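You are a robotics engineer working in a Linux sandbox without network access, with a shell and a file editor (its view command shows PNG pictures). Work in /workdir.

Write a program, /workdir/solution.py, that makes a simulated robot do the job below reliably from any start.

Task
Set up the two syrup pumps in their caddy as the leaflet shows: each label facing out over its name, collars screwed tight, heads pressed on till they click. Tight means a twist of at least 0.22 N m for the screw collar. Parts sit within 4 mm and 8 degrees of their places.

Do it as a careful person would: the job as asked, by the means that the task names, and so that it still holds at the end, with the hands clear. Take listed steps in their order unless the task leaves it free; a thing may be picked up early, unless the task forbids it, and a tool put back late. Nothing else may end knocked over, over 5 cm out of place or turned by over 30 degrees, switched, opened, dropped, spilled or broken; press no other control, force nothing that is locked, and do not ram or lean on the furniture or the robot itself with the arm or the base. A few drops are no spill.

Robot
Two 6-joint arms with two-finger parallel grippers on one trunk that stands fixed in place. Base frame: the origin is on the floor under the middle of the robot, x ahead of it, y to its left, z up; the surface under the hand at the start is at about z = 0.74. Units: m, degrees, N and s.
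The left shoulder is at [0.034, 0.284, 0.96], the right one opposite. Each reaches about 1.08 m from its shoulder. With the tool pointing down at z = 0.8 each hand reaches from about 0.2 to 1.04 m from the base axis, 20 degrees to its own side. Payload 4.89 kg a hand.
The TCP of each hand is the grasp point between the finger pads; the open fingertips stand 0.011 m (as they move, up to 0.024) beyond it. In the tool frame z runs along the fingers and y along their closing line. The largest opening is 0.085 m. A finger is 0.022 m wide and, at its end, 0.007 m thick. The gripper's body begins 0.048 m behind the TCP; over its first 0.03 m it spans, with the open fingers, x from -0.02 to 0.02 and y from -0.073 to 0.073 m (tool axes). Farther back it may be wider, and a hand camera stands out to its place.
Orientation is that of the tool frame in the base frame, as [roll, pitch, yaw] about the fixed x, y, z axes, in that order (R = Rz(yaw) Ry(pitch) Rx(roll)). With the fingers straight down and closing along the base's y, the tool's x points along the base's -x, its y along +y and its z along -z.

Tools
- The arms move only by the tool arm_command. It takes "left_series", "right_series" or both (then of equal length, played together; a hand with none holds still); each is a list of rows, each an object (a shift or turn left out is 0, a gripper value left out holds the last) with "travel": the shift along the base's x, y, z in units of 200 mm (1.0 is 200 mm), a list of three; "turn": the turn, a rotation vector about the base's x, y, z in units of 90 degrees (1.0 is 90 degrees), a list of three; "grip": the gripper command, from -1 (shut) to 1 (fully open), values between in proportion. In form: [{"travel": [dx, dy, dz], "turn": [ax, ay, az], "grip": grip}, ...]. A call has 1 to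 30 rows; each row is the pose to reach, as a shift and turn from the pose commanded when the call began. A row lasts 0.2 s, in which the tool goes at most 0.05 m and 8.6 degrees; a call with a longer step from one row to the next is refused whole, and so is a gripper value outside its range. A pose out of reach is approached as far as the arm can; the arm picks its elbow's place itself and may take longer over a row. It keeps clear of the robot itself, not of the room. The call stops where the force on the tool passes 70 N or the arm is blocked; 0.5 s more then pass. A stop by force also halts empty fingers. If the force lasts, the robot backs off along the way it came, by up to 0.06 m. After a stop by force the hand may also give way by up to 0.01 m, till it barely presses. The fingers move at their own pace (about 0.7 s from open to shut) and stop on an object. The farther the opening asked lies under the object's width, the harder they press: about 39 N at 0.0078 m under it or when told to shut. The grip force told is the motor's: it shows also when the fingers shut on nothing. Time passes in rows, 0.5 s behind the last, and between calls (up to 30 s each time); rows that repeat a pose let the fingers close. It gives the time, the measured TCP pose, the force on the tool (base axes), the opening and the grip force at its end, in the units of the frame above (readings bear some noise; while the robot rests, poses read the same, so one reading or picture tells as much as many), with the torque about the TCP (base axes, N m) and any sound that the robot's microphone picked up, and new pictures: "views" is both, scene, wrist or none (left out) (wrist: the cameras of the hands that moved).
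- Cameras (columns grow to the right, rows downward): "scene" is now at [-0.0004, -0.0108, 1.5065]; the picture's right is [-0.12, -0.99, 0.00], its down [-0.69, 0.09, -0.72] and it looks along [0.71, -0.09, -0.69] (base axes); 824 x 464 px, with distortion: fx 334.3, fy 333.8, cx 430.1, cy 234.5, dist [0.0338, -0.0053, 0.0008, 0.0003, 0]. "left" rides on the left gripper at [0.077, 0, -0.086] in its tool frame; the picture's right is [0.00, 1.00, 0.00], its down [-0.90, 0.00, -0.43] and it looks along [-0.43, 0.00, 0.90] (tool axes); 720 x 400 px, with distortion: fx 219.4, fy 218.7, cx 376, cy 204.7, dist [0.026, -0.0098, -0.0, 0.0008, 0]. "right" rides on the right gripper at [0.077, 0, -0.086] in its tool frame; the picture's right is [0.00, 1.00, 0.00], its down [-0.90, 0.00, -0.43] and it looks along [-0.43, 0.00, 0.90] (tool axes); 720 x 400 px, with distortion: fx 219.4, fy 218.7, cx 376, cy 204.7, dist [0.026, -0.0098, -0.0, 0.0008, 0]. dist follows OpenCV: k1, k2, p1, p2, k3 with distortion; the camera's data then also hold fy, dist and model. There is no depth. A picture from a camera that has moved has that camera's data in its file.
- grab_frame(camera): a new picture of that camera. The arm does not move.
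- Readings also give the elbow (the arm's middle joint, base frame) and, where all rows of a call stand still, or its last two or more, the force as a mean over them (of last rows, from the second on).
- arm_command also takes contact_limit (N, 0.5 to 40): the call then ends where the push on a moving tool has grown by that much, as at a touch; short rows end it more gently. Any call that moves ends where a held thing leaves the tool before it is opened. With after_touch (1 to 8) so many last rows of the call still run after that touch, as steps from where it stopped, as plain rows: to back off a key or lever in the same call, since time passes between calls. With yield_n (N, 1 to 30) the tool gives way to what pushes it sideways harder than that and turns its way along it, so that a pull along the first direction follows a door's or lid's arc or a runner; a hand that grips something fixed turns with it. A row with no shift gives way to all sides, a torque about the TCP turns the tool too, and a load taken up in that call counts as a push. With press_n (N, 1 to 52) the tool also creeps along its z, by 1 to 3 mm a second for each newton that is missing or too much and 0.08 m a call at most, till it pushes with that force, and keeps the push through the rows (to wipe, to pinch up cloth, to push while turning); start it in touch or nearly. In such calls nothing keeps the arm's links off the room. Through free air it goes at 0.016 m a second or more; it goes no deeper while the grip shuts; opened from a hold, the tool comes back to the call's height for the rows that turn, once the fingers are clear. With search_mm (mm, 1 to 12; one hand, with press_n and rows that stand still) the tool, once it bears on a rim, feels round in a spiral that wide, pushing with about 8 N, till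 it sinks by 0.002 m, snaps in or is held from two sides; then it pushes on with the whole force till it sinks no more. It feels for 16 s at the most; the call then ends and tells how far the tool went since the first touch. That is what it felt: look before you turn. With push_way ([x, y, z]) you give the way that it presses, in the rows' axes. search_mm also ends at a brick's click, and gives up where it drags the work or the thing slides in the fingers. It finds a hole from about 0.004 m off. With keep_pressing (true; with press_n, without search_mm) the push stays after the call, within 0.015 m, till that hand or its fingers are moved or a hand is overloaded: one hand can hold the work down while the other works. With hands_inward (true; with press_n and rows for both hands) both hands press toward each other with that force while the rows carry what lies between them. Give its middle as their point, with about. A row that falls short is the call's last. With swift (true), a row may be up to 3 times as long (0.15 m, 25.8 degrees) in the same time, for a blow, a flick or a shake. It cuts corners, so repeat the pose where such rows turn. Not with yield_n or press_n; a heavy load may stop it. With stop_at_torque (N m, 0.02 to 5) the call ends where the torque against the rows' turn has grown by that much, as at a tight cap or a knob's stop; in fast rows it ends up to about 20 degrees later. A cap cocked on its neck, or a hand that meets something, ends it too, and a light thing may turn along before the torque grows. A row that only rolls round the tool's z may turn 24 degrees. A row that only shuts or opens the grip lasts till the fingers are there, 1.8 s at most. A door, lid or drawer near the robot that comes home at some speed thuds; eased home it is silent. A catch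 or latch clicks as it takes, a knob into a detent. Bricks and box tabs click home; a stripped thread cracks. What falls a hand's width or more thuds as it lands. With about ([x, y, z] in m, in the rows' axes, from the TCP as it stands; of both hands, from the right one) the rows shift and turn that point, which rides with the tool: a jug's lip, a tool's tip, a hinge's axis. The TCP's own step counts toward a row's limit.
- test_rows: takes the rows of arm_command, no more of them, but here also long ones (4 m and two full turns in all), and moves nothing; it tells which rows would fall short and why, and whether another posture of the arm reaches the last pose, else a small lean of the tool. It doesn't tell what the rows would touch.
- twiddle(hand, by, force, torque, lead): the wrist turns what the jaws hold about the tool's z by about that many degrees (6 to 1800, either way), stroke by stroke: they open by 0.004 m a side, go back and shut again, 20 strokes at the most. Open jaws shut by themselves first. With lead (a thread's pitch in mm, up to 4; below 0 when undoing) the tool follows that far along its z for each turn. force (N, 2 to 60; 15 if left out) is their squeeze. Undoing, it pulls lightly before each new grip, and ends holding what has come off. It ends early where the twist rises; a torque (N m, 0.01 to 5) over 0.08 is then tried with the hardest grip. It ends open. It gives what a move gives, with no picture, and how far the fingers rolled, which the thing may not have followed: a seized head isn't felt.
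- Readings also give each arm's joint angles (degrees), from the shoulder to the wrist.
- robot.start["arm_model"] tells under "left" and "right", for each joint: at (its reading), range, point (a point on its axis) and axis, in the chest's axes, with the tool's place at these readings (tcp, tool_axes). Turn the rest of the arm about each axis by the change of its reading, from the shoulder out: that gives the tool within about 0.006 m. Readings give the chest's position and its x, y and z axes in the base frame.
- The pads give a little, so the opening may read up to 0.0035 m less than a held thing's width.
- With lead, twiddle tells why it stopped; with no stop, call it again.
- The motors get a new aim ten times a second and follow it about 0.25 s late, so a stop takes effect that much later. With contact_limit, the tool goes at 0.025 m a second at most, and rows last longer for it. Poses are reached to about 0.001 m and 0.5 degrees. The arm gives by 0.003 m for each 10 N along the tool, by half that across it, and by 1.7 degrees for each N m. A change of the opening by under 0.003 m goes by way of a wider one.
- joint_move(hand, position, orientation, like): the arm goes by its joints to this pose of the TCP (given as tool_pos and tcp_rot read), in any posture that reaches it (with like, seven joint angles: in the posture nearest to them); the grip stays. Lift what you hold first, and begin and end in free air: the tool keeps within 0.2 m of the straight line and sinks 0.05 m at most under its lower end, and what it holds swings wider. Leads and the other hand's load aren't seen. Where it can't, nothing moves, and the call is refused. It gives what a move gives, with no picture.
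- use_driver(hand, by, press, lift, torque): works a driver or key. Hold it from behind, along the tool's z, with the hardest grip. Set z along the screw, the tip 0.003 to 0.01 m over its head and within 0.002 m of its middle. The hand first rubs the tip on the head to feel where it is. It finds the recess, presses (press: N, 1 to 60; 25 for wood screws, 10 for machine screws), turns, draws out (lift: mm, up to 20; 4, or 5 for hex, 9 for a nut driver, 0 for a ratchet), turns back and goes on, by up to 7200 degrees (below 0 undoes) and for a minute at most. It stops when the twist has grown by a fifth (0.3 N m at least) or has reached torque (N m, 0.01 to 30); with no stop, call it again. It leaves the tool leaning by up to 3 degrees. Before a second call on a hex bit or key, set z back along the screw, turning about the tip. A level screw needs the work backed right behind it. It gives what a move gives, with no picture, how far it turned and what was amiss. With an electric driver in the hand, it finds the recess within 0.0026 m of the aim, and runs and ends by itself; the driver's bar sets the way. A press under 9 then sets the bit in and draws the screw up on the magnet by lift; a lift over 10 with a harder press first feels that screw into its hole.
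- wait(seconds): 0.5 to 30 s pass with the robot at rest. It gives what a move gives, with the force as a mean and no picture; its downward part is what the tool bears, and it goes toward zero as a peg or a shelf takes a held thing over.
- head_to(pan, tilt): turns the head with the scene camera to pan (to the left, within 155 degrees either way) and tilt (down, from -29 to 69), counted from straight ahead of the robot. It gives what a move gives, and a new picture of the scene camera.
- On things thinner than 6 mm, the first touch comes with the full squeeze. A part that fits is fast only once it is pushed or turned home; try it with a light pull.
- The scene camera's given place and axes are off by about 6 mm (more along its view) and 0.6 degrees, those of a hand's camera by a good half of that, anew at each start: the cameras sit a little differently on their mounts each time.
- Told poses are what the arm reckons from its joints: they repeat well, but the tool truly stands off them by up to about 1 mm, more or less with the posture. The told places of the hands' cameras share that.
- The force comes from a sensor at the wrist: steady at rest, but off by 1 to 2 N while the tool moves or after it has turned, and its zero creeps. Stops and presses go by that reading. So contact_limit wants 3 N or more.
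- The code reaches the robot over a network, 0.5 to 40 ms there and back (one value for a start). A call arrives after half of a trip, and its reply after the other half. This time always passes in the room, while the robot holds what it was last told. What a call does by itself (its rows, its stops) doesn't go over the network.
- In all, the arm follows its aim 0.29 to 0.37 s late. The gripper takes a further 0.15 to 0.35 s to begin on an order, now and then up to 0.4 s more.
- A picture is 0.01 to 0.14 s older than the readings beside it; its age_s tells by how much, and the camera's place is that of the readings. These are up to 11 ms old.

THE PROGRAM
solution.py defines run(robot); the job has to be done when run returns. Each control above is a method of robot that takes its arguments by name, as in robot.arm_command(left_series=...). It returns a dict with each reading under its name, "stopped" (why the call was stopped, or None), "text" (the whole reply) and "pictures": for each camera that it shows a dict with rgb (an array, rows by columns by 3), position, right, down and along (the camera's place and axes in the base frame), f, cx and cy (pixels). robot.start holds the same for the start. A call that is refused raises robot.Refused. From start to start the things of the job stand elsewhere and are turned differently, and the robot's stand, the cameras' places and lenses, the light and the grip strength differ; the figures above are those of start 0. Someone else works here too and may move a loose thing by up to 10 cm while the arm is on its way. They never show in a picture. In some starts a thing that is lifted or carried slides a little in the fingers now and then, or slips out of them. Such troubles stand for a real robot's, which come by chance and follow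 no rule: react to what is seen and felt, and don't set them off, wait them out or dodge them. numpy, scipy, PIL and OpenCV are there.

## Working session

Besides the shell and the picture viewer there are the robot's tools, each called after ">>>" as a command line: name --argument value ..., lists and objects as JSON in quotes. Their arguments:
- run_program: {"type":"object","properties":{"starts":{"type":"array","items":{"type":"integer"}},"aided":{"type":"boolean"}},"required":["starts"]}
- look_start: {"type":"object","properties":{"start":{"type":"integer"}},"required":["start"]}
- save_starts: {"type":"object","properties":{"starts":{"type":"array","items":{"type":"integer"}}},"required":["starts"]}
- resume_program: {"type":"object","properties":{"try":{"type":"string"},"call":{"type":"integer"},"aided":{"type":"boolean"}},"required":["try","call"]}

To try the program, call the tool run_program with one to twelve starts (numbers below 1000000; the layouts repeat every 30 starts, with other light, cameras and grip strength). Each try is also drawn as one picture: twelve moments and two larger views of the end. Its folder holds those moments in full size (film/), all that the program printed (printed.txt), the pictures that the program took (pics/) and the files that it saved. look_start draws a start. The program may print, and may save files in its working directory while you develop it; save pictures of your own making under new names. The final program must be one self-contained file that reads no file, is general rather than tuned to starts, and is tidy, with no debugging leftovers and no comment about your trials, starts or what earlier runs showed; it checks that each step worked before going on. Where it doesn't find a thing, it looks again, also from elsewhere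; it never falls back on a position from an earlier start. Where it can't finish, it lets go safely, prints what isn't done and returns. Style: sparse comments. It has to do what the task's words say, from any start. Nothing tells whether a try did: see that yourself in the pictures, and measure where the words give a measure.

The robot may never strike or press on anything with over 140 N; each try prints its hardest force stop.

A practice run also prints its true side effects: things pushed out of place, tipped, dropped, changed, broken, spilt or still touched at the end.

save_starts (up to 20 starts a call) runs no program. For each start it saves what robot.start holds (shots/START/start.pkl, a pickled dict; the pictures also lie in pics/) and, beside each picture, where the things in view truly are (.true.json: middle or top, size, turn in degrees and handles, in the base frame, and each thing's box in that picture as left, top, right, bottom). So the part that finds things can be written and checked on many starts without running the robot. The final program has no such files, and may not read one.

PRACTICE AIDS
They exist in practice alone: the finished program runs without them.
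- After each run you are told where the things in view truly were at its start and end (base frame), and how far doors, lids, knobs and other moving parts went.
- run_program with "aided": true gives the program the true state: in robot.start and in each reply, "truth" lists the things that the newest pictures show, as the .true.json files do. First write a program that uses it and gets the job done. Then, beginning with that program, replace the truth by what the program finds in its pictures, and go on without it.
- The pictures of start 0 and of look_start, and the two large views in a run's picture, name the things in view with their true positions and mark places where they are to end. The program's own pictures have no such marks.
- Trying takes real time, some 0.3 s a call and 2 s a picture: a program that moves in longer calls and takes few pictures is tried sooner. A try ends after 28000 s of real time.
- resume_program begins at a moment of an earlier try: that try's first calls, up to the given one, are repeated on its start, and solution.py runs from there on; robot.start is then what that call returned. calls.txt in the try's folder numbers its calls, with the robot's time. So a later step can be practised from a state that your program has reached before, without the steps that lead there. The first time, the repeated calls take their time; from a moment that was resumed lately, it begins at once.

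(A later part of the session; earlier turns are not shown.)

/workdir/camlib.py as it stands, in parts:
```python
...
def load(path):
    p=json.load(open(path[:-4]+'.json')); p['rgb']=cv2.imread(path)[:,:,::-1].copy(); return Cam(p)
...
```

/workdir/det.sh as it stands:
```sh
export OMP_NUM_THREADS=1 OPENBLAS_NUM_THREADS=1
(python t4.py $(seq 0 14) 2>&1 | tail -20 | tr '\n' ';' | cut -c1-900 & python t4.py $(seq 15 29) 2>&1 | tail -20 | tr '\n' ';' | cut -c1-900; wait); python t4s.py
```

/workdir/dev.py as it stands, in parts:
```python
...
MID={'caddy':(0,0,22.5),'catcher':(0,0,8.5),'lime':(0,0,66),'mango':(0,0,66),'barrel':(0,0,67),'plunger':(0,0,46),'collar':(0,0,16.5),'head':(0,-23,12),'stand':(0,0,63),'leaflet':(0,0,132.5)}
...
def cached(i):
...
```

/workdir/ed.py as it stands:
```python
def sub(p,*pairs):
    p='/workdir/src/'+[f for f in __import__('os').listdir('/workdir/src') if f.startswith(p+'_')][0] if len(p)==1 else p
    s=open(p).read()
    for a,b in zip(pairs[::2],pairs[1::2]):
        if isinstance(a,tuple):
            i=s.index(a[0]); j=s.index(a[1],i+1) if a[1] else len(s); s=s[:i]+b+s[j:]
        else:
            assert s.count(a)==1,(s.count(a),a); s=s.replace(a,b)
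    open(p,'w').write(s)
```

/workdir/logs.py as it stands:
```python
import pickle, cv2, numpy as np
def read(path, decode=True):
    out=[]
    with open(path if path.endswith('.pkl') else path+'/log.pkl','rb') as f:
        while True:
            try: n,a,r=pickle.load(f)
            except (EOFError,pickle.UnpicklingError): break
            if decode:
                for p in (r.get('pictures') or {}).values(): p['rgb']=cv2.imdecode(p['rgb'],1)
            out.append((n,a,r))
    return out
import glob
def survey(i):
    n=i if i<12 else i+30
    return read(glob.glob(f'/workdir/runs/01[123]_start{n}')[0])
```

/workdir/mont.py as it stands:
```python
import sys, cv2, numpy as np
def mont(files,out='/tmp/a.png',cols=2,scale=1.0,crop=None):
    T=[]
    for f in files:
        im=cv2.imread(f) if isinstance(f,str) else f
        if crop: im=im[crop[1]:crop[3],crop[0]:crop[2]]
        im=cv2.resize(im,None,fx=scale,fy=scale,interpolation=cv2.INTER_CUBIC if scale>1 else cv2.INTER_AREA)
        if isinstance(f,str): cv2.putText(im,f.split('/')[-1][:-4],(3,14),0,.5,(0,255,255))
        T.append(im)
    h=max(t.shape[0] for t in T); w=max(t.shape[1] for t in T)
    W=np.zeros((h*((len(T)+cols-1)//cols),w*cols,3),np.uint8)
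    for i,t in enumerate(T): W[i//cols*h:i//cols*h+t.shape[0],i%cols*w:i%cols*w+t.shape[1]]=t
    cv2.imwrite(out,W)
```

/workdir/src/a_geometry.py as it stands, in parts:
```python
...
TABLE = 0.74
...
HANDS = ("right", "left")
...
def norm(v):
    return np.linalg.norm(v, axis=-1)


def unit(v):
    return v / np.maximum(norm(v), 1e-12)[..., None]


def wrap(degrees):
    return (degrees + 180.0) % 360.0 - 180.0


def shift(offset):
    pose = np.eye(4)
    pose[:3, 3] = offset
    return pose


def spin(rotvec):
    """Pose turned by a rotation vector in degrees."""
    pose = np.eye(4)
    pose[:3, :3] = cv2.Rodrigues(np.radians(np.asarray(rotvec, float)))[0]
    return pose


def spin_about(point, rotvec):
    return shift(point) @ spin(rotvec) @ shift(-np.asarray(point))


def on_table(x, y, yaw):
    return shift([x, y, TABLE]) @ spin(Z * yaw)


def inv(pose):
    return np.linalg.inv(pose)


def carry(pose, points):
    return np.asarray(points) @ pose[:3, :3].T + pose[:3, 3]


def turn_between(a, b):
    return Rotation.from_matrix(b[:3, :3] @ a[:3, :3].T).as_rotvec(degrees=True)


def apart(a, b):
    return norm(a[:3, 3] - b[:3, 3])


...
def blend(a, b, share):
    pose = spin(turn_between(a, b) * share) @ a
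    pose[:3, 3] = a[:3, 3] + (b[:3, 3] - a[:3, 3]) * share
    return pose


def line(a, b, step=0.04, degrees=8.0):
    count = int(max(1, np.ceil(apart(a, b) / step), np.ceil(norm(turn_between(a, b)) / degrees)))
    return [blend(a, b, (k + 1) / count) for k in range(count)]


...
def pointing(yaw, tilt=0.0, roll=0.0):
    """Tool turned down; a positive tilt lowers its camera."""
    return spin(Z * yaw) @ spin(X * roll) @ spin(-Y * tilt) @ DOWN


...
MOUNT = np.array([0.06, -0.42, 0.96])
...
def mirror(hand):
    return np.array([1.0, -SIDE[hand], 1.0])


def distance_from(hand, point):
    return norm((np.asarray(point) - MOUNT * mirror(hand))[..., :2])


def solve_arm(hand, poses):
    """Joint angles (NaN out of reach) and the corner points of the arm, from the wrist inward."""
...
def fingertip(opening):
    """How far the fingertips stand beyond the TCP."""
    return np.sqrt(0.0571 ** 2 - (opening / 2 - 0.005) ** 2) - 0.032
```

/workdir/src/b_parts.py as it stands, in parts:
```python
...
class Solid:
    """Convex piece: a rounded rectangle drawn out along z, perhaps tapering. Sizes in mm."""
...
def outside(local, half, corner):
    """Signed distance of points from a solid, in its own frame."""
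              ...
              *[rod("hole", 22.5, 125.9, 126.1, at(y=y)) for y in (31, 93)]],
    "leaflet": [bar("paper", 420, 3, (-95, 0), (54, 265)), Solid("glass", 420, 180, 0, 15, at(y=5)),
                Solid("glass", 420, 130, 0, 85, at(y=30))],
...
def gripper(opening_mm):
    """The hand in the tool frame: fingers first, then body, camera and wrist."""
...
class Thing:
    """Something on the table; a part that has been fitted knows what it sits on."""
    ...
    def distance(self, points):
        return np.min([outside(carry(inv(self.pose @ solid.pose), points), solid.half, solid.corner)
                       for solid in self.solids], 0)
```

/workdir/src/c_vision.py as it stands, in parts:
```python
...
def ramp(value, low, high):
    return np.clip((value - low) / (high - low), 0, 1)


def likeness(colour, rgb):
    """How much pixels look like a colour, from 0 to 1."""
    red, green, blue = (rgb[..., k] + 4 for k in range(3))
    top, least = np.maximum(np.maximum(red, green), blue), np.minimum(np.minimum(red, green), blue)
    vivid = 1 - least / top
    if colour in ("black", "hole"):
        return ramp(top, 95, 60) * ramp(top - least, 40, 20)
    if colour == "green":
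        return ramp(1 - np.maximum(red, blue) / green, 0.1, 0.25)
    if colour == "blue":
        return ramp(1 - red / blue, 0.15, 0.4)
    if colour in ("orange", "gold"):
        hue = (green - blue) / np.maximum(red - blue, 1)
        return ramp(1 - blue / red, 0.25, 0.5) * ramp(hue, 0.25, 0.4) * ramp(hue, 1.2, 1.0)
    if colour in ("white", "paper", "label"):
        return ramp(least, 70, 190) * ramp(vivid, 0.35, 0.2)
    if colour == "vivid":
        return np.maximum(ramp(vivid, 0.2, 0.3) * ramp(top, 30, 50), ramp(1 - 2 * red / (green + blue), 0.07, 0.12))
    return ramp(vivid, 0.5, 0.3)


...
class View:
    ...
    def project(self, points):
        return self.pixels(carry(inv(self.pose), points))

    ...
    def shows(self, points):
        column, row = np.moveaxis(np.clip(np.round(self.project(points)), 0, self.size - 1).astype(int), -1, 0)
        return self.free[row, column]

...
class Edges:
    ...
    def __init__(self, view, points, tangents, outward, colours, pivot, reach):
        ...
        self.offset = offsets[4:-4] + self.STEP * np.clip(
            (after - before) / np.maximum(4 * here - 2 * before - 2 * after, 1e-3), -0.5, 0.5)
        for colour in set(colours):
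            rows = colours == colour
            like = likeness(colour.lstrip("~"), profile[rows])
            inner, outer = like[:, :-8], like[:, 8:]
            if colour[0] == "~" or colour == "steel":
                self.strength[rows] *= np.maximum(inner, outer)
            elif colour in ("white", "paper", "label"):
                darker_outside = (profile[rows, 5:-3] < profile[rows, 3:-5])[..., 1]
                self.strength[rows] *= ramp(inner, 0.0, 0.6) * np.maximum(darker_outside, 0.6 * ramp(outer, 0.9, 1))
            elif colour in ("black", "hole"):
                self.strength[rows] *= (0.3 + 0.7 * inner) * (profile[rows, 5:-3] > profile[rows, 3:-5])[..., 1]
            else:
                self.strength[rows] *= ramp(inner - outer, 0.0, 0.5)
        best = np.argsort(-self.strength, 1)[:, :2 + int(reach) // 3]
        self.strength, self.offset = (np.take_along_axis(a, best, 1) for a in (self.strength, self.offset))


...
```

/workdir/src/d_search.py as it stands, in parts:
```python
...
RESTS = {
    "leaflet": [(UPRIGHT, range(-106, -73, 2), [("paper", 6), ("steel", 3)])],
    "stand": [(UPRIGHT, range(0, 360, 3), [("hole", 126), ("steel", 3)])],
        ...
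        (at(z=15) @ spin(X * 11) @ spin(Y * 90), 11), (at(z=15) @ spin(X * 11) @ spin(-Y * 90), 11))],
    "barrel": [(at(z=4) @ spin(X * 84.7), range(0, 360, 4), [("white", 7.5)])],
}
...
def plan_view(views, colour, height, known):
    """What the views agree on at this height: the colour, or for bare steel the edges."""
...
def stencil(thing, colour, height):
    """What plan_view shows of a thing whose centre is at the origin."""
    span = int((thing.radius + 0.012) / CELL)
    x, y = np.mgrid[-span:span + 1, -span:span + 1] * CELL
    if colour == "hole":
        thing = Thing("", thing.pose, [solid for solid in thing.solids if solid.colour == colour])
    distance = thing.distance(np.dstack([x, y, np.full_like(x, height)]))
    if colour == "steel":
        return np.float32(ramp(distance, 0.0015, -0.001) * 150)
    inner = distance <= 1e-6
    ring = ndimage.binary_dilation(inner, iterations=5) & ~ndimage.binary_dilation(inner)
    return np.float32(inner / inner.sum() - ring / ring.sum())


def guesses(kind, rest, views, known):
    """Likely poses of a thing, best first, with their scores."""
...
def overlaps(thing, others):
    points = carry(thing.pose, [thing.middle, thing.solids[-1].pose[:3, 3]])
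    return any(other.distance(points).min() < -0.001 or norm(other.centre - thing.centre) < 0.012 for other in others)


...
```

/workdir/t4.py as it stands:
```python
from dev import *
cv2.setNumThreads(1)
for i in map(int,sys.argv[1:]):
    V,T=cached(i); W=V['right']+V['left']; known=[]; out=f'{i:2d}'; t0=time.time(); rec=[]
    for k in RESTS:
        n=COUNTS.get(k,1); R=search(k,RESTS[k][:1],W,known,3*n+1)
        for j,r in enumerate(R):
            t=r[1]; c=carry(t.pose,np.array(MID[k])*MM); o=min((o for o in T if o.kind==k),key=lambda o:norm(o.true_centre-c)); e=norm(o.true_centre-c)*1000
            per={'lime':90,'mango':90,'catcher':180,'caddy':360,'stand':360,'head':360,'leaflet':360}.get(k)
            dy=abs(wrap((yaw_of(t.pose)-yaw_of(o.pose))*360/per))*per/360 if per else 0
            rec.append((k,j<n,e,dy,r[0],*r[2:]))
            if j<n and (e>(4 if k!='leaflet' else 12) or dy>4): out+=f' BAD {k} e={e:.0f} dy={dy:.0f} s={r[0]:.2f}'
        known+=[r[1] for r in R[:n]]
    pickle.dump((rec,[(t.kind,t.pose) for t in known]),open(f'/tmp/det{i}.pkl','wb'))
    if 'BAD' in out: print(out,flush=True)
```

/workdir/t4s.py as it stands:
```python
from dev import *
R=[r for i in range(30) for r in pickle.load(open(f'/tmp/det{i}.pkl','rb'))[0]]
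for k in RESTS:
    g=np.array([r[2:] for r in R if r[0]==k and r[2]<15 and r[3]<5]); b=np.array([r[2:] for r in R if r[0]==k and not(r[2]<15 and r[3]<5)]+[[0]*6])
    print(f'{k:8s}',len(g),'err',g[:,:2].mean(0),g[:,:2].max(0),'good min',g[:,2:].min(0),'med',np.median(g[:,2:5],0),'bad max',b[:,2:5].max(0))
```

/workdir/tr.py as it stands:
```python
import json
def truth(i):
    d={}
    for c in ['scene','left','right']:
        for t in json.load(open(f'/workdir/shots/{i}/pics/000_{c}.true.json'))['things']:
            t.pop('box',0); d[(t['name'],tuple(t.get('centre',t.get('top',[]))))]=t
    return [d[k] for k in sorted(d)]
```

View /tmp/a.png

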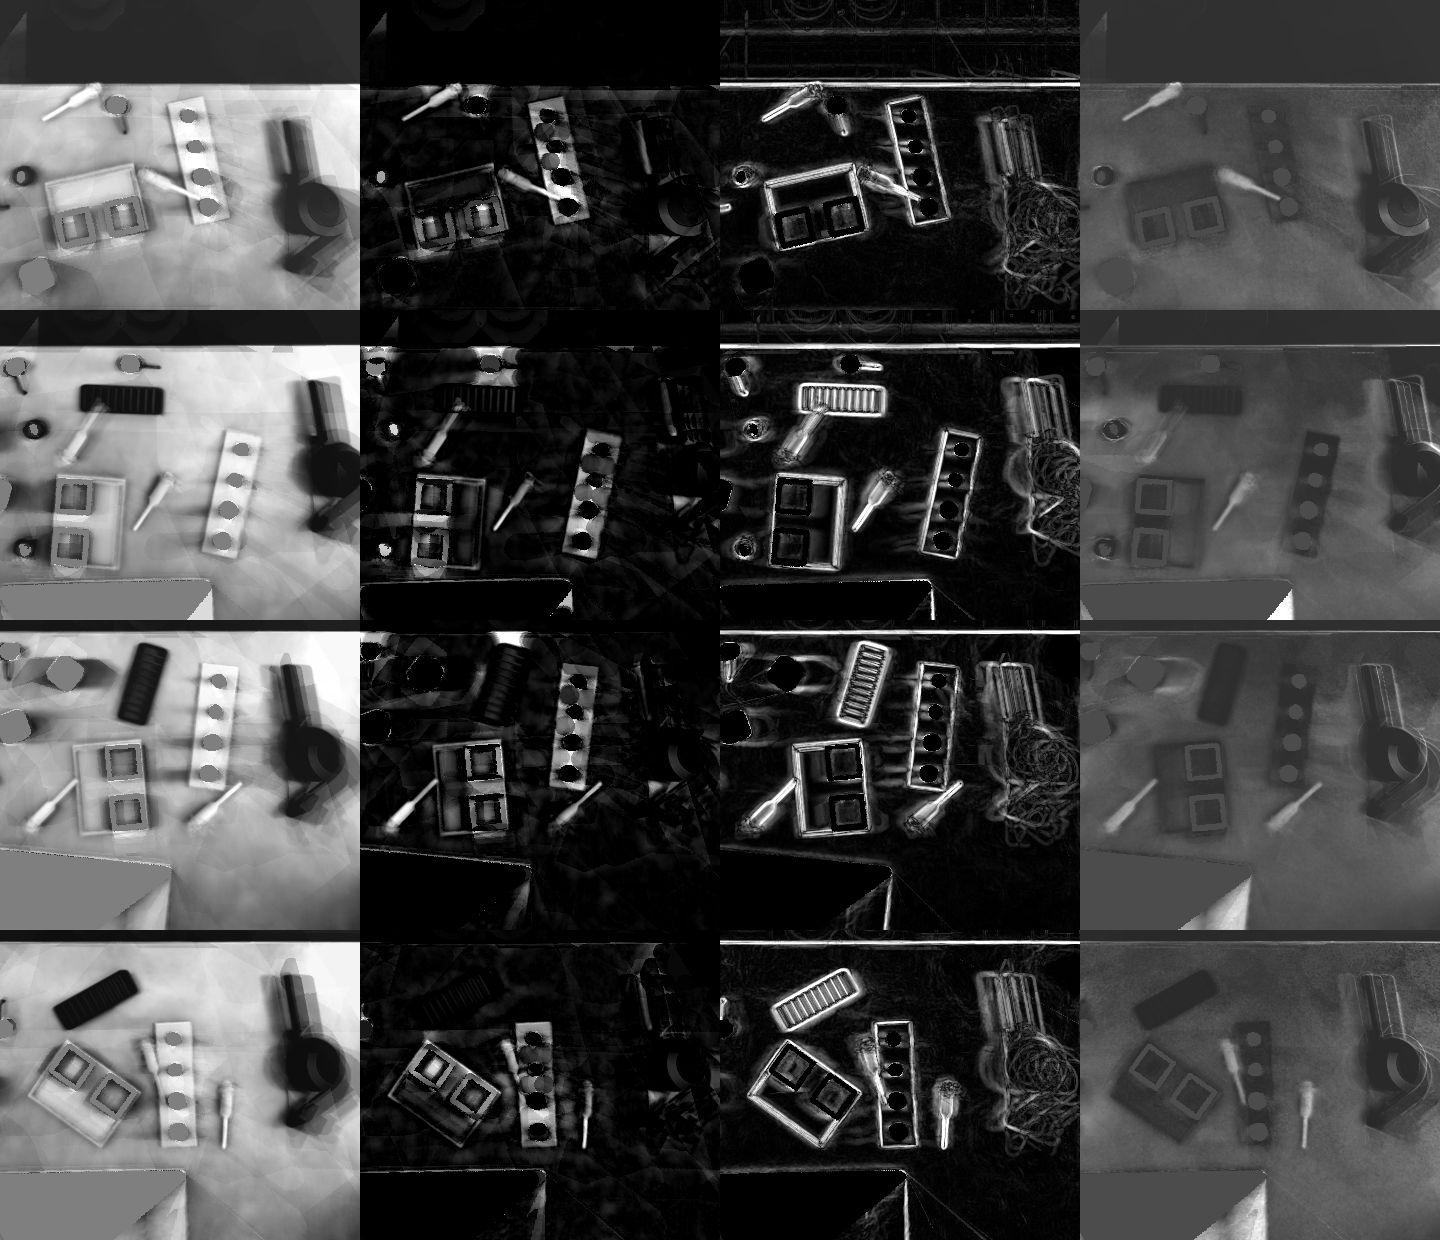

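```bash
cd /workdir && python - <<'E'
from ed import sub
sub('c','''    if colour == "vivid":''','''    if colour == "ivory":
        return ramp((red + green) / 2 - blue, -5, 15) * likeness("white", rgb)
    if colour == "vivid":''',
('            elif colour in ("white", "paper", "label"):','            elif colour in ("black"'),'''            elif colour == "white":
                step = profile[rows, :-8] - profile[rows, 8:]
                warmer = ramp(step @ np.float32([0.5, 0.5, -1]), -2, 5)
                self.strength[rows] *= ramp(inner, 0.0, 0.6) * (0.5 * warmer + 0.5 * (step[..., 1] > 0))
''','colour in ("white", "paper", "label"):\n        return','colour == "white":\n        return')
sub('b','bar("paper"','bar("white"')
sub('d','("paper", 6)','("white", 6)','[("white", 7.5)]','[("ivory", 9), ("ivory", 12), ("steel", 9)]',
'distance = thing.distance(np.dstack([x, y, np.full_like(x, height)]))','distance = np.min([thing.distance(np.dstack([x, y, 0 * x + height + dz])) for dz in (-0.004, 0, 0.004)], 0)')
sub('/workdir/t4.py','3*n+1','4*n')
E
bash det.sh
```

```text
 4 BAD head e=21 dy=53 s=0.35; 6 BAD head e=16 dy=41 s=0.43;11 BAD barrel e=666 dy=0 s=0.22;
leaflet  30 err [1.67 0.28] [3.64 0.86] good min [  0.33   0.26   0.39 468.88] med [0.38 0.32 0.48] bad max [0.19 0.19 0.22]
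stand    30 err [0.62 0.27] [1.49 0.62] good min [   0.51    0.5     0.52 1340.32] med [0.61 0.6  0.65] bad max [0.48 0.46 0.53]
caddy    30 err [1.17 0.27] [1.82 0.65] good min [   0.51    0.51    0.49 2785.79] med [0.62 0.64 0.6 ] bad max [0.51 0.61 0.46]
lime     30 err [0.86 0.36] [1.92 1.82] good min [  0.39   0.57   0.26 128.31] med [0.47 0.65 0.36] bad max [0.08 0.16 0.05]
mango    30 err [1.04 0.33] [2.19 0.99] good min [  0.39   0.51   0.31 125.01] med [0.51 0.64 0.43] bad max [0.33 0.54 0.47]
catcher  30 err [0.95 0.25] [1.9  0.61] good min [  0.49   0.48   0.48 312.  ] med [0.65 0.7  0.61] bad max [0.32 0.44 0.3 ]
plunger  60 err [0.7 0. ] [2.27 0.  ] good min [ 0.5   0.44  0.57 45.04] med [0.6  0.55 0.73] bad max [0.2  0.41 0.19]
collar   60 err [0.82 0.  ] [1.74 0.  ] good min [  0.48   0.53   0.44 106.2 ] med [0.58 0.59 0.6 ] bad max [0.28 0.47 0.21]
head     59 err [0.77 0.34] [9.85 3.56] good min [  0.34   0.34   0.25 120.8 ] med [0.58 0.51 0.7 ] bad max [0.48 0.5  0.54]
barrel   59 err [0.99 0.  ] [2.43 0.  ] good min [  0.27   0.21   0.32 191.75] med [0.36 0.29 0.46] bad max [0.27 0.29 0.53]
```

```bash
cd /workdir && export OMP_NUM_THREADS=1 OPENBLAS_NUM_THREADS=1; cat > t8.py <<'E'
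from dev import *
ims=[]
for i,k,c,z in ((4,'head','black',17),(6,'head','black',17),(11,'barrel','ivory',10)):
    V,T=cached(i); W=V['right']+V['left']; A=[Thing(k_,p) for k_,p in pickle.load(open(f'/tmp/det{i}.pkl','rb'))[1]]; K=[t for t in A if t.kind not in(k,'barrel')]
    o=max((o for o in T if o.kind==k),key=lambda o:min(norm(o.true_centre-t.centre) for t in A if t.kind==k))
    r,cc=((o.true_centre[:2]-AREA[0])/CELL).astype(int)
    for m in (plan_view(W,c,TABLE+z*MM,K)[0]+.2, norm(np.moveaxis(plan_view(W,'steel',TABLE+z*MM,K),0,-1))):
        m=np.pad(m,50)[r:r+100,cc:cc+100]; ims.append(cv2.resize(cv2.cvtColor((np.clip(m,0,1)*255).astype(np.uint8),cv2.COLOR_GRAY2BGR),(280,280)))
    for v in sorted([v for v in W if v.shows(o.true_centre)],key=lambda v:norm(v.eye-o.true_centre))[:3]:
        u=v.project(o.true_centre); ims.append(cv2.resize(cv2.getRectSubPix(v.rgb[:,:,::-1].copy(),(110,110),tuple(map(float,u))),(280,280),interpolation=cv2.INTER_CUBIC))
mont(ims,'/tmp/a.png',5)
E
rm /tmp/a.png; python t8.py
```

```text
(no output)
```

View /tmp/a.png

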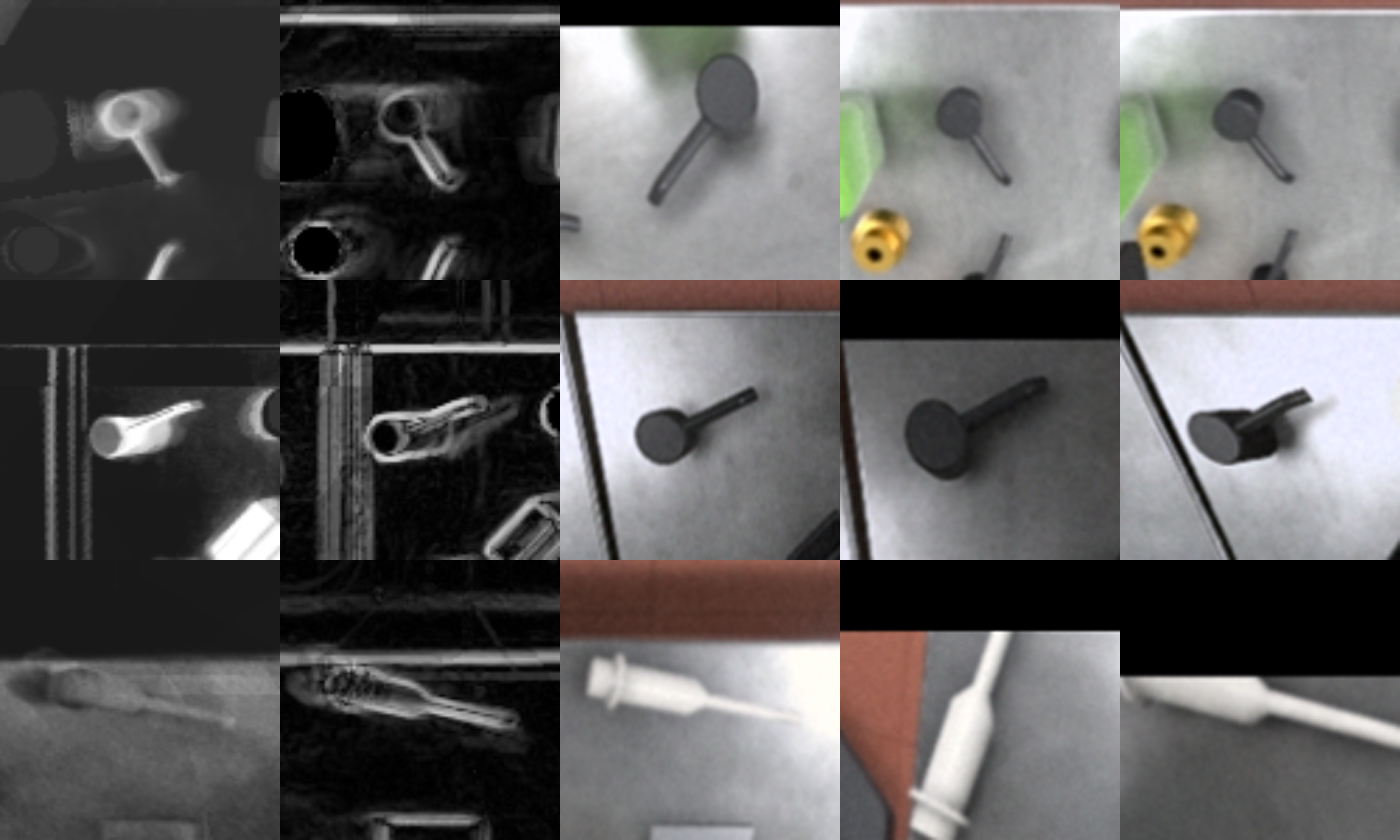

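```bash
cd /workdir && export OMP_NUM_THREADS=1 OPENBLAS_NUM_THREADS=1; python - <<'E'
from ed import sub
sub('c','ramp(top, 95, 60)','ramp(top, 120, 60)')
E
cat > t9.py <<'E'
from dev import *
cv2.setNumThreads(1)
k=sys.argv[1]
VAR={'barrel':[[("ivory",9),("ivory",12),("steel",9)],[("ivory",10),("steel",9)],[("ivory",10),("white",10),("steel",9)],[("ivory",10),("steel",7),("steel",12)],[("ivory",8),("ivory",12),("white",10),("steel",7),("steel",12)]],
 'head':[[("black",17)],[("black",17),("steel",18)],[("black",19),("steel",20)]]}[k]
pv=plan_view; memo={}
def pv2(v,c,h,kn):
    if (c,h) not in memo: memo[c,h]=pv(v,c,h,kn)
    a=memo[c,h]
    if TOP and c!='steel': a=cv2.morphologyEx(a[0],cv2.MORPH_TOPHAT,np.ones((TOP,TOP),np.uint8))[None]
    return a
guesses.__globals__['plan_view']=pv2
R={}
for i in range(30):
    V,T=cached(i); W=V['right']+V['left']; K=[Thing(k_,p) for k_,p in pickle.load(open(f'/tmp/det{i}.pkl','rb'))[1] if k_ not in(k,'barrel')]; memo.clear()
    for j,lk in enumerate(VAR):
      for TOP in(0,19):
        G=[(s,Thing(k,p)) for s,p in guesses(k,(*RESTS[k][0][:2],lk),W,K)[:150]]; G=[g for g in G if not overlaps(g[1],K)]
        ok=lambda g,o: norm((carry(g[1].pose,np.array(MID[k])*MM)-o.true_centre)[:2])<.008
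        O=[o for o in T if o.kind==k]; bad=max([g[0] for g in G if min(norm(g[1].centre-o.true_centre) for o in O)>.08]+[.08])
        for o in O:
            r=next((n for n,g in enumerate(G) if ok(g,o)),99); R.setdefault((j,TOP),[]).append((r,G[r][0]/bad if r<99 else 0))
for key,v in R.items(): v=np.array(v); print(k,key,np.sort(v[:,0])[-5:],np.sort(v[:,1])[:4],np.median(v[:,1]).round(2))
E
(python t9.py barrel & python t9.py head; wait)
```

```text
head (0, 0) [ 4.  4.  7. 23. 99.] [0.   0.81 0.88 1.01] 1.3
head (0, 19) [ 6.  7.  8. 16. 99.] [0.   0.65 0.83 0.89] 1.46
head (1, 0) [1. 1. 1. 1. 1.] [1.12 1.15 1.2  1.22] 1.67
head (1, 19) [1. 1. 1. 1. 1.] [1.03 1.08 1.15 1.15] 1.65
head (2, 0) [1. 1. 1. 1. 2.] [1.2  1.24 1.24 1.27] 1.75
head (2, 19) [1. 1. 1. 1. 1.] [1.1  1.14 1.19 1.2 ] 1.75
Still running in the background as job /tmp/bash_jobs.1000/536234602468 (pid 2979).
```

```bash
cd /workdir && cat > src/e_plan.py <<'E'


# ---------------------------------------------------------------- planning

ALL_ROUND = range(0, 360, 15)
TILTS = (0, -15, 15, -30, 30, -45, 45)
SLACK = 0.012
POCKETS = {"lime": at(-50, 30, 8), "mango": at(50, 30, 8)}
TRAY = at(0, -31, 8)
# For each part: the height of its seat over the foot of its bottle (mm), how far it sinks in (mm),
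# and the turns that leave it the same.
Fitting = collections.namedtuple("Fitting", "height depth turns")
FITTINGS = {"catcher": Fitting(0, 40, (0, 180)), "lime": Fitting(0, 37, [0]), "mango": Fitting(0, 37, [0]),
            "barrel": Fitting(14, 118, ALL_ROUND), "plunger": Fitting(92, 56, ALL_ROUND),
            "collar": Fitting(128, 56, ALL_ROUND), "head": Fitting(172, 12, [0])}
Grasp = collections.namedtuple("Grasp", "pose width cost")
Move = collections.namedtuple("Move", "cost hand grasp goal")


def grasps(width, low, yaws, tilts, beyond=7.0, cost=0.0, frame=at()):
    """Tool poses in a part's frame that close across its axis, with the pads' lowest corner at this height (mm)."""
    found = []
    for yaw, tilt in itertools.product(yaws, tilts):
        lean = np.sin(np.radians(tilt))
        pose = frame @ spin(Z * yaw) @ at(beyond * lean, 0, low + 11 * abs(lean)) @ pointing(0, tilt)
        found.append(Grasp(pose @ shift(-Z * fingertip(width * MM)), width * MM,
                           cost + abs(tilt) / 60 + 0.3 * (tilt < 0)))
    return found


GRASPS = {
    "caddy": grasps(42, 22, (90, 270), TILTS, frame=at(y=20)),
    "catcher": grasps(54, 6.5, (0, 180), (0, -8, 8, -20, 20)),
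    "lime": grasps(30.5, 112, ALL_ROUND, TILTS),
    "mango": grasps(30.5, 112, ALL_ROUND, TILTS),
    "barrel": grasps(21, 122.5, ALL_ROUND, (45, -45), cost=-0.7) + grasps(21, 122.5, ALL_ROUND, (30, 60, -60, 75, -75)),
    "plunger": grasps(10, 61, ALL_ROUND, TILTS) + grasps(10, 61, (90, 270), (45, 60, -60), beyond=-4, cost=1),
    "collar": grasps(39.5, 4, ALL_ROUND, [0]) + grasps(39.5, 3, ALL_ROUND, TILTS[1:], cost=0.7),
    "head": grasps(30, 3.5, (60, 75, 90, 105, 120, 240, 255, 270, 285, 300), TILTS),
}
# These serve only to put a part down elsewhere.
SPARE_GRASPS = {
    "barrel": [grasp for low in (93, 76, 123) for grasp in grasps(21, low, ALL_ROUND, (90, -90, 70, -70, 110, -110),
                                                                  cost=abs(low - 90) / 30 - 1.5)],
    "catcher": [grasp for x in (-30, 30) for grasp in grasps(54, 4, (0, 180), TILTS, cost=1, frame=at(x))],
}


def raised(poses, height):
    return shift(Z * height) @ poses


class Room:
    """The things to keep clear of."""

    def __init__(self, things):
        solids = [(thing.pose @ solid.pose, solid.half, solid.corner) for thing in things for solid in thing.solids]
        frames, self.half, self.corner = map(np.array, zip(*solids))
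        self.into = inv(frames)[:, :3]

    def distances(self, points):
        local = (self.into[..., :3] @ points.T).transpose(2, 0, 1) + self.into[..., 3]
        return outside(local, self.half, self.corner)

    def clearance(self, solids, poses, enough=0.025):
        """For each pose, the least distance of these solids from the things, up to enough."""
        least = np.full(len(poses), enough)
        for solid in solids:
            near = self.distances((poses @ solid.pose[:, 3])[:, :3]) < norm(solid.half) + least[:, None]
            pose, other = np.nonzero(near & (least > -0.003)[:, None])
            frames = self.into[other] @ poses[pose]
            points = solid.skin @ frames[..., :3].transpose(0, 2, 1) + frames[:, None, :, 3]
            np.minimum.at(least, pose, outside(points, self.half[other, None], self.corner[other, None]).min(1))
        return least

    def arm_clearance(self, corners):
        points = np.concatenate([corners[:, :3], (corners[:, :-1] * 2 + corners[:, 1:]) / 3], 1)
        distances = np.minimum(self.distances(points.reshape(-1, 3)).min(1), points[..., 2].ravel() - TABLE)
        return distances.reshape(points.shape[:2]).min(1) - 0.06


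def headroom(solids, poses):
    corners = np.concatenate([solid.corners for solid in solids])
    return (poses[:, 2, :3] @ corners.T).min(1) + poses[:, 2, 3] - TABLE


def strain(hand, poses, rise, opening, room):
    """How awkward it is to come down to each pose from that far over it; infinite where it can't be done."""
    solids = gripper(round(opening / MM))
    fingers, body = solids[:4], solids[4:]
    cost = np.zeros(len(poses))
    for height in (0, rise, min(rise / 2, 0.03)):
        here = raised(poses, height)
        joints, corners = solve_arm(hand, here)
        cost[np.isnan(joints[:, 0]) | (headroom(fingers, here) < 0.0015)] = np.inf
        fine = np.flatnonzero(np.isfinite(cost))
        if not len(fine):
            break
        here, joints = here[fine], joints[fine]
        near = room.clearance(fingers, here, 0.008)
        far = np.min([room.clearance(body, here), headroom(body, here), room.arm_clearance(corners[fine])], 0)
        total = (ramp(joints[:, 2], 35, 12) ** 2 + ramp(abs(joints[:, 5]), 145, 170) + ramp(abs(joints[:, 4] - 90), 50, 75)
                 + ramp(near, 0.008, 0.0) + 3 * ramp(far, 0.025, 0.0) ** 2)
        cost[fine] = np.where((near < 0.0005) | (far < 0.002), np.inf, np.maximum(cost[fine], total))
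    return cost


def sweeps(start, end):
    """The two ways to turn from one pose to another while going straight; what is upright stays so."""
    quaternion = Rotation.from_matrix(end[:3, :3] @ start[:3, :3].T).as_quat()
    yaw = wrap(2 * np.degrees(np.arctan2(quaternion[2], quaternion[3])))
    for turn in (yaw, yaw - np.copysign(360, yaw))[:1 + (abs(yaw) > 10)]:
        unturned = spin_about(end[:3, 3], -Z * turn) @ end
        count = int(1 + max(apart(start, end) / 0.04, np.hypot(turn, norm(turn_between(start, unturned))) / 7.6))
        steps = [(blend(start, unturned, share), share) for share in np.arange(1, count + 1) / count]
        yield [spin_about(pose[:3, 3], Z * turn * share) @ pose for pose, share in steps]


def drawn_in(hand, pose, height, reach):
    place = pose[:3, 3]
    inward = (MOUNT * mirror(hand) - place) * [1, 1, 0]
    return shift(unit(inward) * max(0.0, norm(inward) - reach) + Z * max(0.0, height - place[2])) @ pose


def passable(hand, path, solids, room):
    path = np.array([pose for a, b in zip(path, path[1:]) for pose in (a, blend(a, b, 0.5))] + path[-1:])
    joints, corners = solve_arm(hand, path)
    if np.isnan(joints[2:]).any() or np.nanmax(np.abs(np.diff(joints, axis=0)), initial=0) > 20:
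        return False
    clear = np.fmin(np.minimum(room.clearance(solids, path), headroom(solids, path)), room.arm_clearance(corners))
    steps = np.arange(len(path))
    wanted = np.minimum(np.minimum(clear[0] + 0.002 * steps, clear[-1] + 0.002 * steps[::-1]) - 0.006, 0.022)
    return (clear >= np.maximum(wanted, min(clear[0], clear[-1], 0.005) - 0.001)).all()


def route(hand, start, end, solids, room):
    """Poses that lead from start to end clear of the room, or None."""
    top = max(start[2, 3], end[2, 3])
    heights = [top + 0.03] + [height for height in (0.95, 1.0, 1.05, 1.11) if height > top + 0.05]
    for height, reach in [(0, 2), *itertools.product(heights, (2, 0.84, 0.76, 0.66, 0.56))]:
        first, last = (drawn_in(hand, pose, height, reach) for pose in (start, end))
        if np.isnan(solve_arm(hand, [first, last] if height else [last])[0]).any():
            continue
        for middle in sweeps(first, last):
            path = line(start, first) + [first] + middle + [last] + line(last, end) if height else middle
            if passable(hand, [start] + path, solids, room):
                return path
    return None


def laden(opening, part=None, hold=None):
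    """The solids of a hand and of the part that it holds, in the tool frame."""
    return gripper(round(opening / MM)) + ([solid.moved(hold) for solid in part.solids] if part else [])


def lift_of(part):
    return 0.055 if part.kind == "plunger" else 0.045


def plan_move(part, goals, rise, options, rooms):
    """The easiest way for one hand to bring the part to one of the goals, or None."""
    moves = []
    for hand, room in rooms.items():
        poses = np.array([grasp.pose for grasp in options])
        opening = options[0].width + SLACK
        costs = strain(hand, part.pose @ poses, lift_of(part), opening, room) + [grasp.cost for grasp in options]
        pairs = [(k, goal) for k in np.argsort(costs)[:1500 // len(goals)] if costs[k] < np.inf for goal in goals]
        if pairs:
            places = np.round([goal @ poses[k] for k, goal in pairs], 5) + 0.0
            places, index = np.unique(places, axis=0, return_inverse=True)
            ends = strain(hand, places, rise, opening, room)[index.ravel()]
            moves += [Move(costs[k] + end + 0.05 * norm(goal[:3, 0] - part.pose[:3, 0]), hand, options[k], goal)
                      for (k, goal), end in zip(pairs, ends) if end < np.inf]
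    for move in sorted(moves, key=lambda move: move.cost)[:12]:
        start, end = raised(part.pose @ move.grasp.pose, lift_of(part)), raised(move.goal @ move.grasp.pose, rise)
        if route(move.hand, start, end, laden(move.grasp.width, part, inv(move.grasp.pose)), rooms[move.hand]):
            return move
    return None


def free_places(part, room, table_edge):
    """Poses in which the part could be put down, the roomy and near ones first."""
    rest = RESTS[part.kind][part.kind == "plunger"][0]
    rest = shift(-Thing(part.kind, rest).centre * [1, 1, 0]) @ rest
    spots = np.array(list(itertools.product(np.arange(table_edge + 0.05, 0.93, 0.03), np.arange(-0.33, 0.34, 0.03),
                                            [TABLE + 0.004])))
    spots = spots[room.distances(spots).min(1) > 0.03]
    poses = np.array([on_table(x, y, yaw) @ rest for x, y, _ in spots
                      for yaw in range(0, 360, 360 if part.kind == "collar" else 45)]).reshape(-1, 4, 4)
    corners = np.concatenate([solid.corners for solid in part.solids])
    clear = np.minimum(room.clearance(part.solids, poses, 0.05),
                       (poses[:, 0, :3] @ corners.T).min(1) + poses[:, 0, 3] - table_edge)
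    far = np.max([distance_from(hand, poses[:, :3, 3]) for hand in HANDS], 0)
    merit = clear - 0.03 * norm(poses[:, :3, 3] - part.centre) - 0.3 * np.maximum(far - 0.85, 0)
    return [poses[k] for k in np.argsort(-merit) if clear[k] > 0.012]


def caddy_place(caddy, fixed, loose):
    """The nearest pose of the caddy in which an upright hand reaches both pockets and the tray."""
    options = []
    for distance, heading, turn in itertools.product((0, 0.015, 0.03, 0.044, 0.07, 0.1, 0.14), range(100, 261, 20),
                                                     (0, -12, 12, -25, 25)):
        step = spin(Z * heading)[:3, 0] * distance
        cost = 0.03 * bool(distance or turn) + 0.5 * distance + 0.0004 * abs(turn) + 0.3 * (distance > 0.045)
        options.append((cost, shift(step) @ caddy.pose @ spin(Z * turn)))
    costs, poses = map(np.array, zip(*options))
    for seat, easy in ((POCKETS["lime"], 0.872), (POCKETS["mango"], 0.872), (TRAY, 0.893)):
        excess = np.min([distance_from(hand, (poses @ seat)[:, :3, 3]) for hand in HANDS], 0) - easy
        costs += 3 * np.maximum(excess, 0) + (excess > 0.02)
    moving = np.array([apart(pose, caddy.pose) + norm(turn_between(pose, caddy.pose)) > 1e-4 for pose in poses])
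    halfway = np.array([blend(caddy.pose, pose, 0.5) for pose in poses])
    for things, price in [(fixed, 10.0)] + [([thing], 0.06) for thing in loose]:
        clear = np.min([Room(things).clearance(caddy.solids[:1], way, 0.01) for way in (poses, halfway)], 0)
        costs += price * moving * (clear < 0.008)
    return poses[costs.argmin()] if moving[costs.argmin()] else None
E
python - <<'E'
from ed import sub
sub('a','import copy','import collections\nimport copy')
sub('b','''        return carry(self.pose, points)
''','''        return carry(self.pose, points)

    def moved(self, pose):
        """The same piece in another frame, good for measuring clearance only."""
        twin = copy.copy(self)
        twin.skin, twin.corners, twin.pose = carry(pose, self.skin), carry(pose, self.corners), pose @ self.pose
        return twin
''',('    solids = []\n    for side','    return solids +'),'''    solids = []
    for side in (-1, 1):
        solids[:0] = [Solid("hand", 22, 7, tip - 37.5, tip, at(y=side * (half + 3.5))),
                      Solid("hand", 15, 6, tip - 45, tip - 8, at(y=side * (half + 10)))]
        solids += [bar("hand", 39, 14, (side * 13, -77), (side * (half + 10), tip - 41)),
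                   bar("hand", 27, 13, (side * knee[0], knee[1]), (side * (half + 25), tip - 46))]
''','fingers first, then body, camera and wrist','four pieces for the fingers, then links, body, camera and wrist')
E
cat /tmp/bash_jobs.1000/536234602468/stdout | grep barrel
```

```text
(no output)
```

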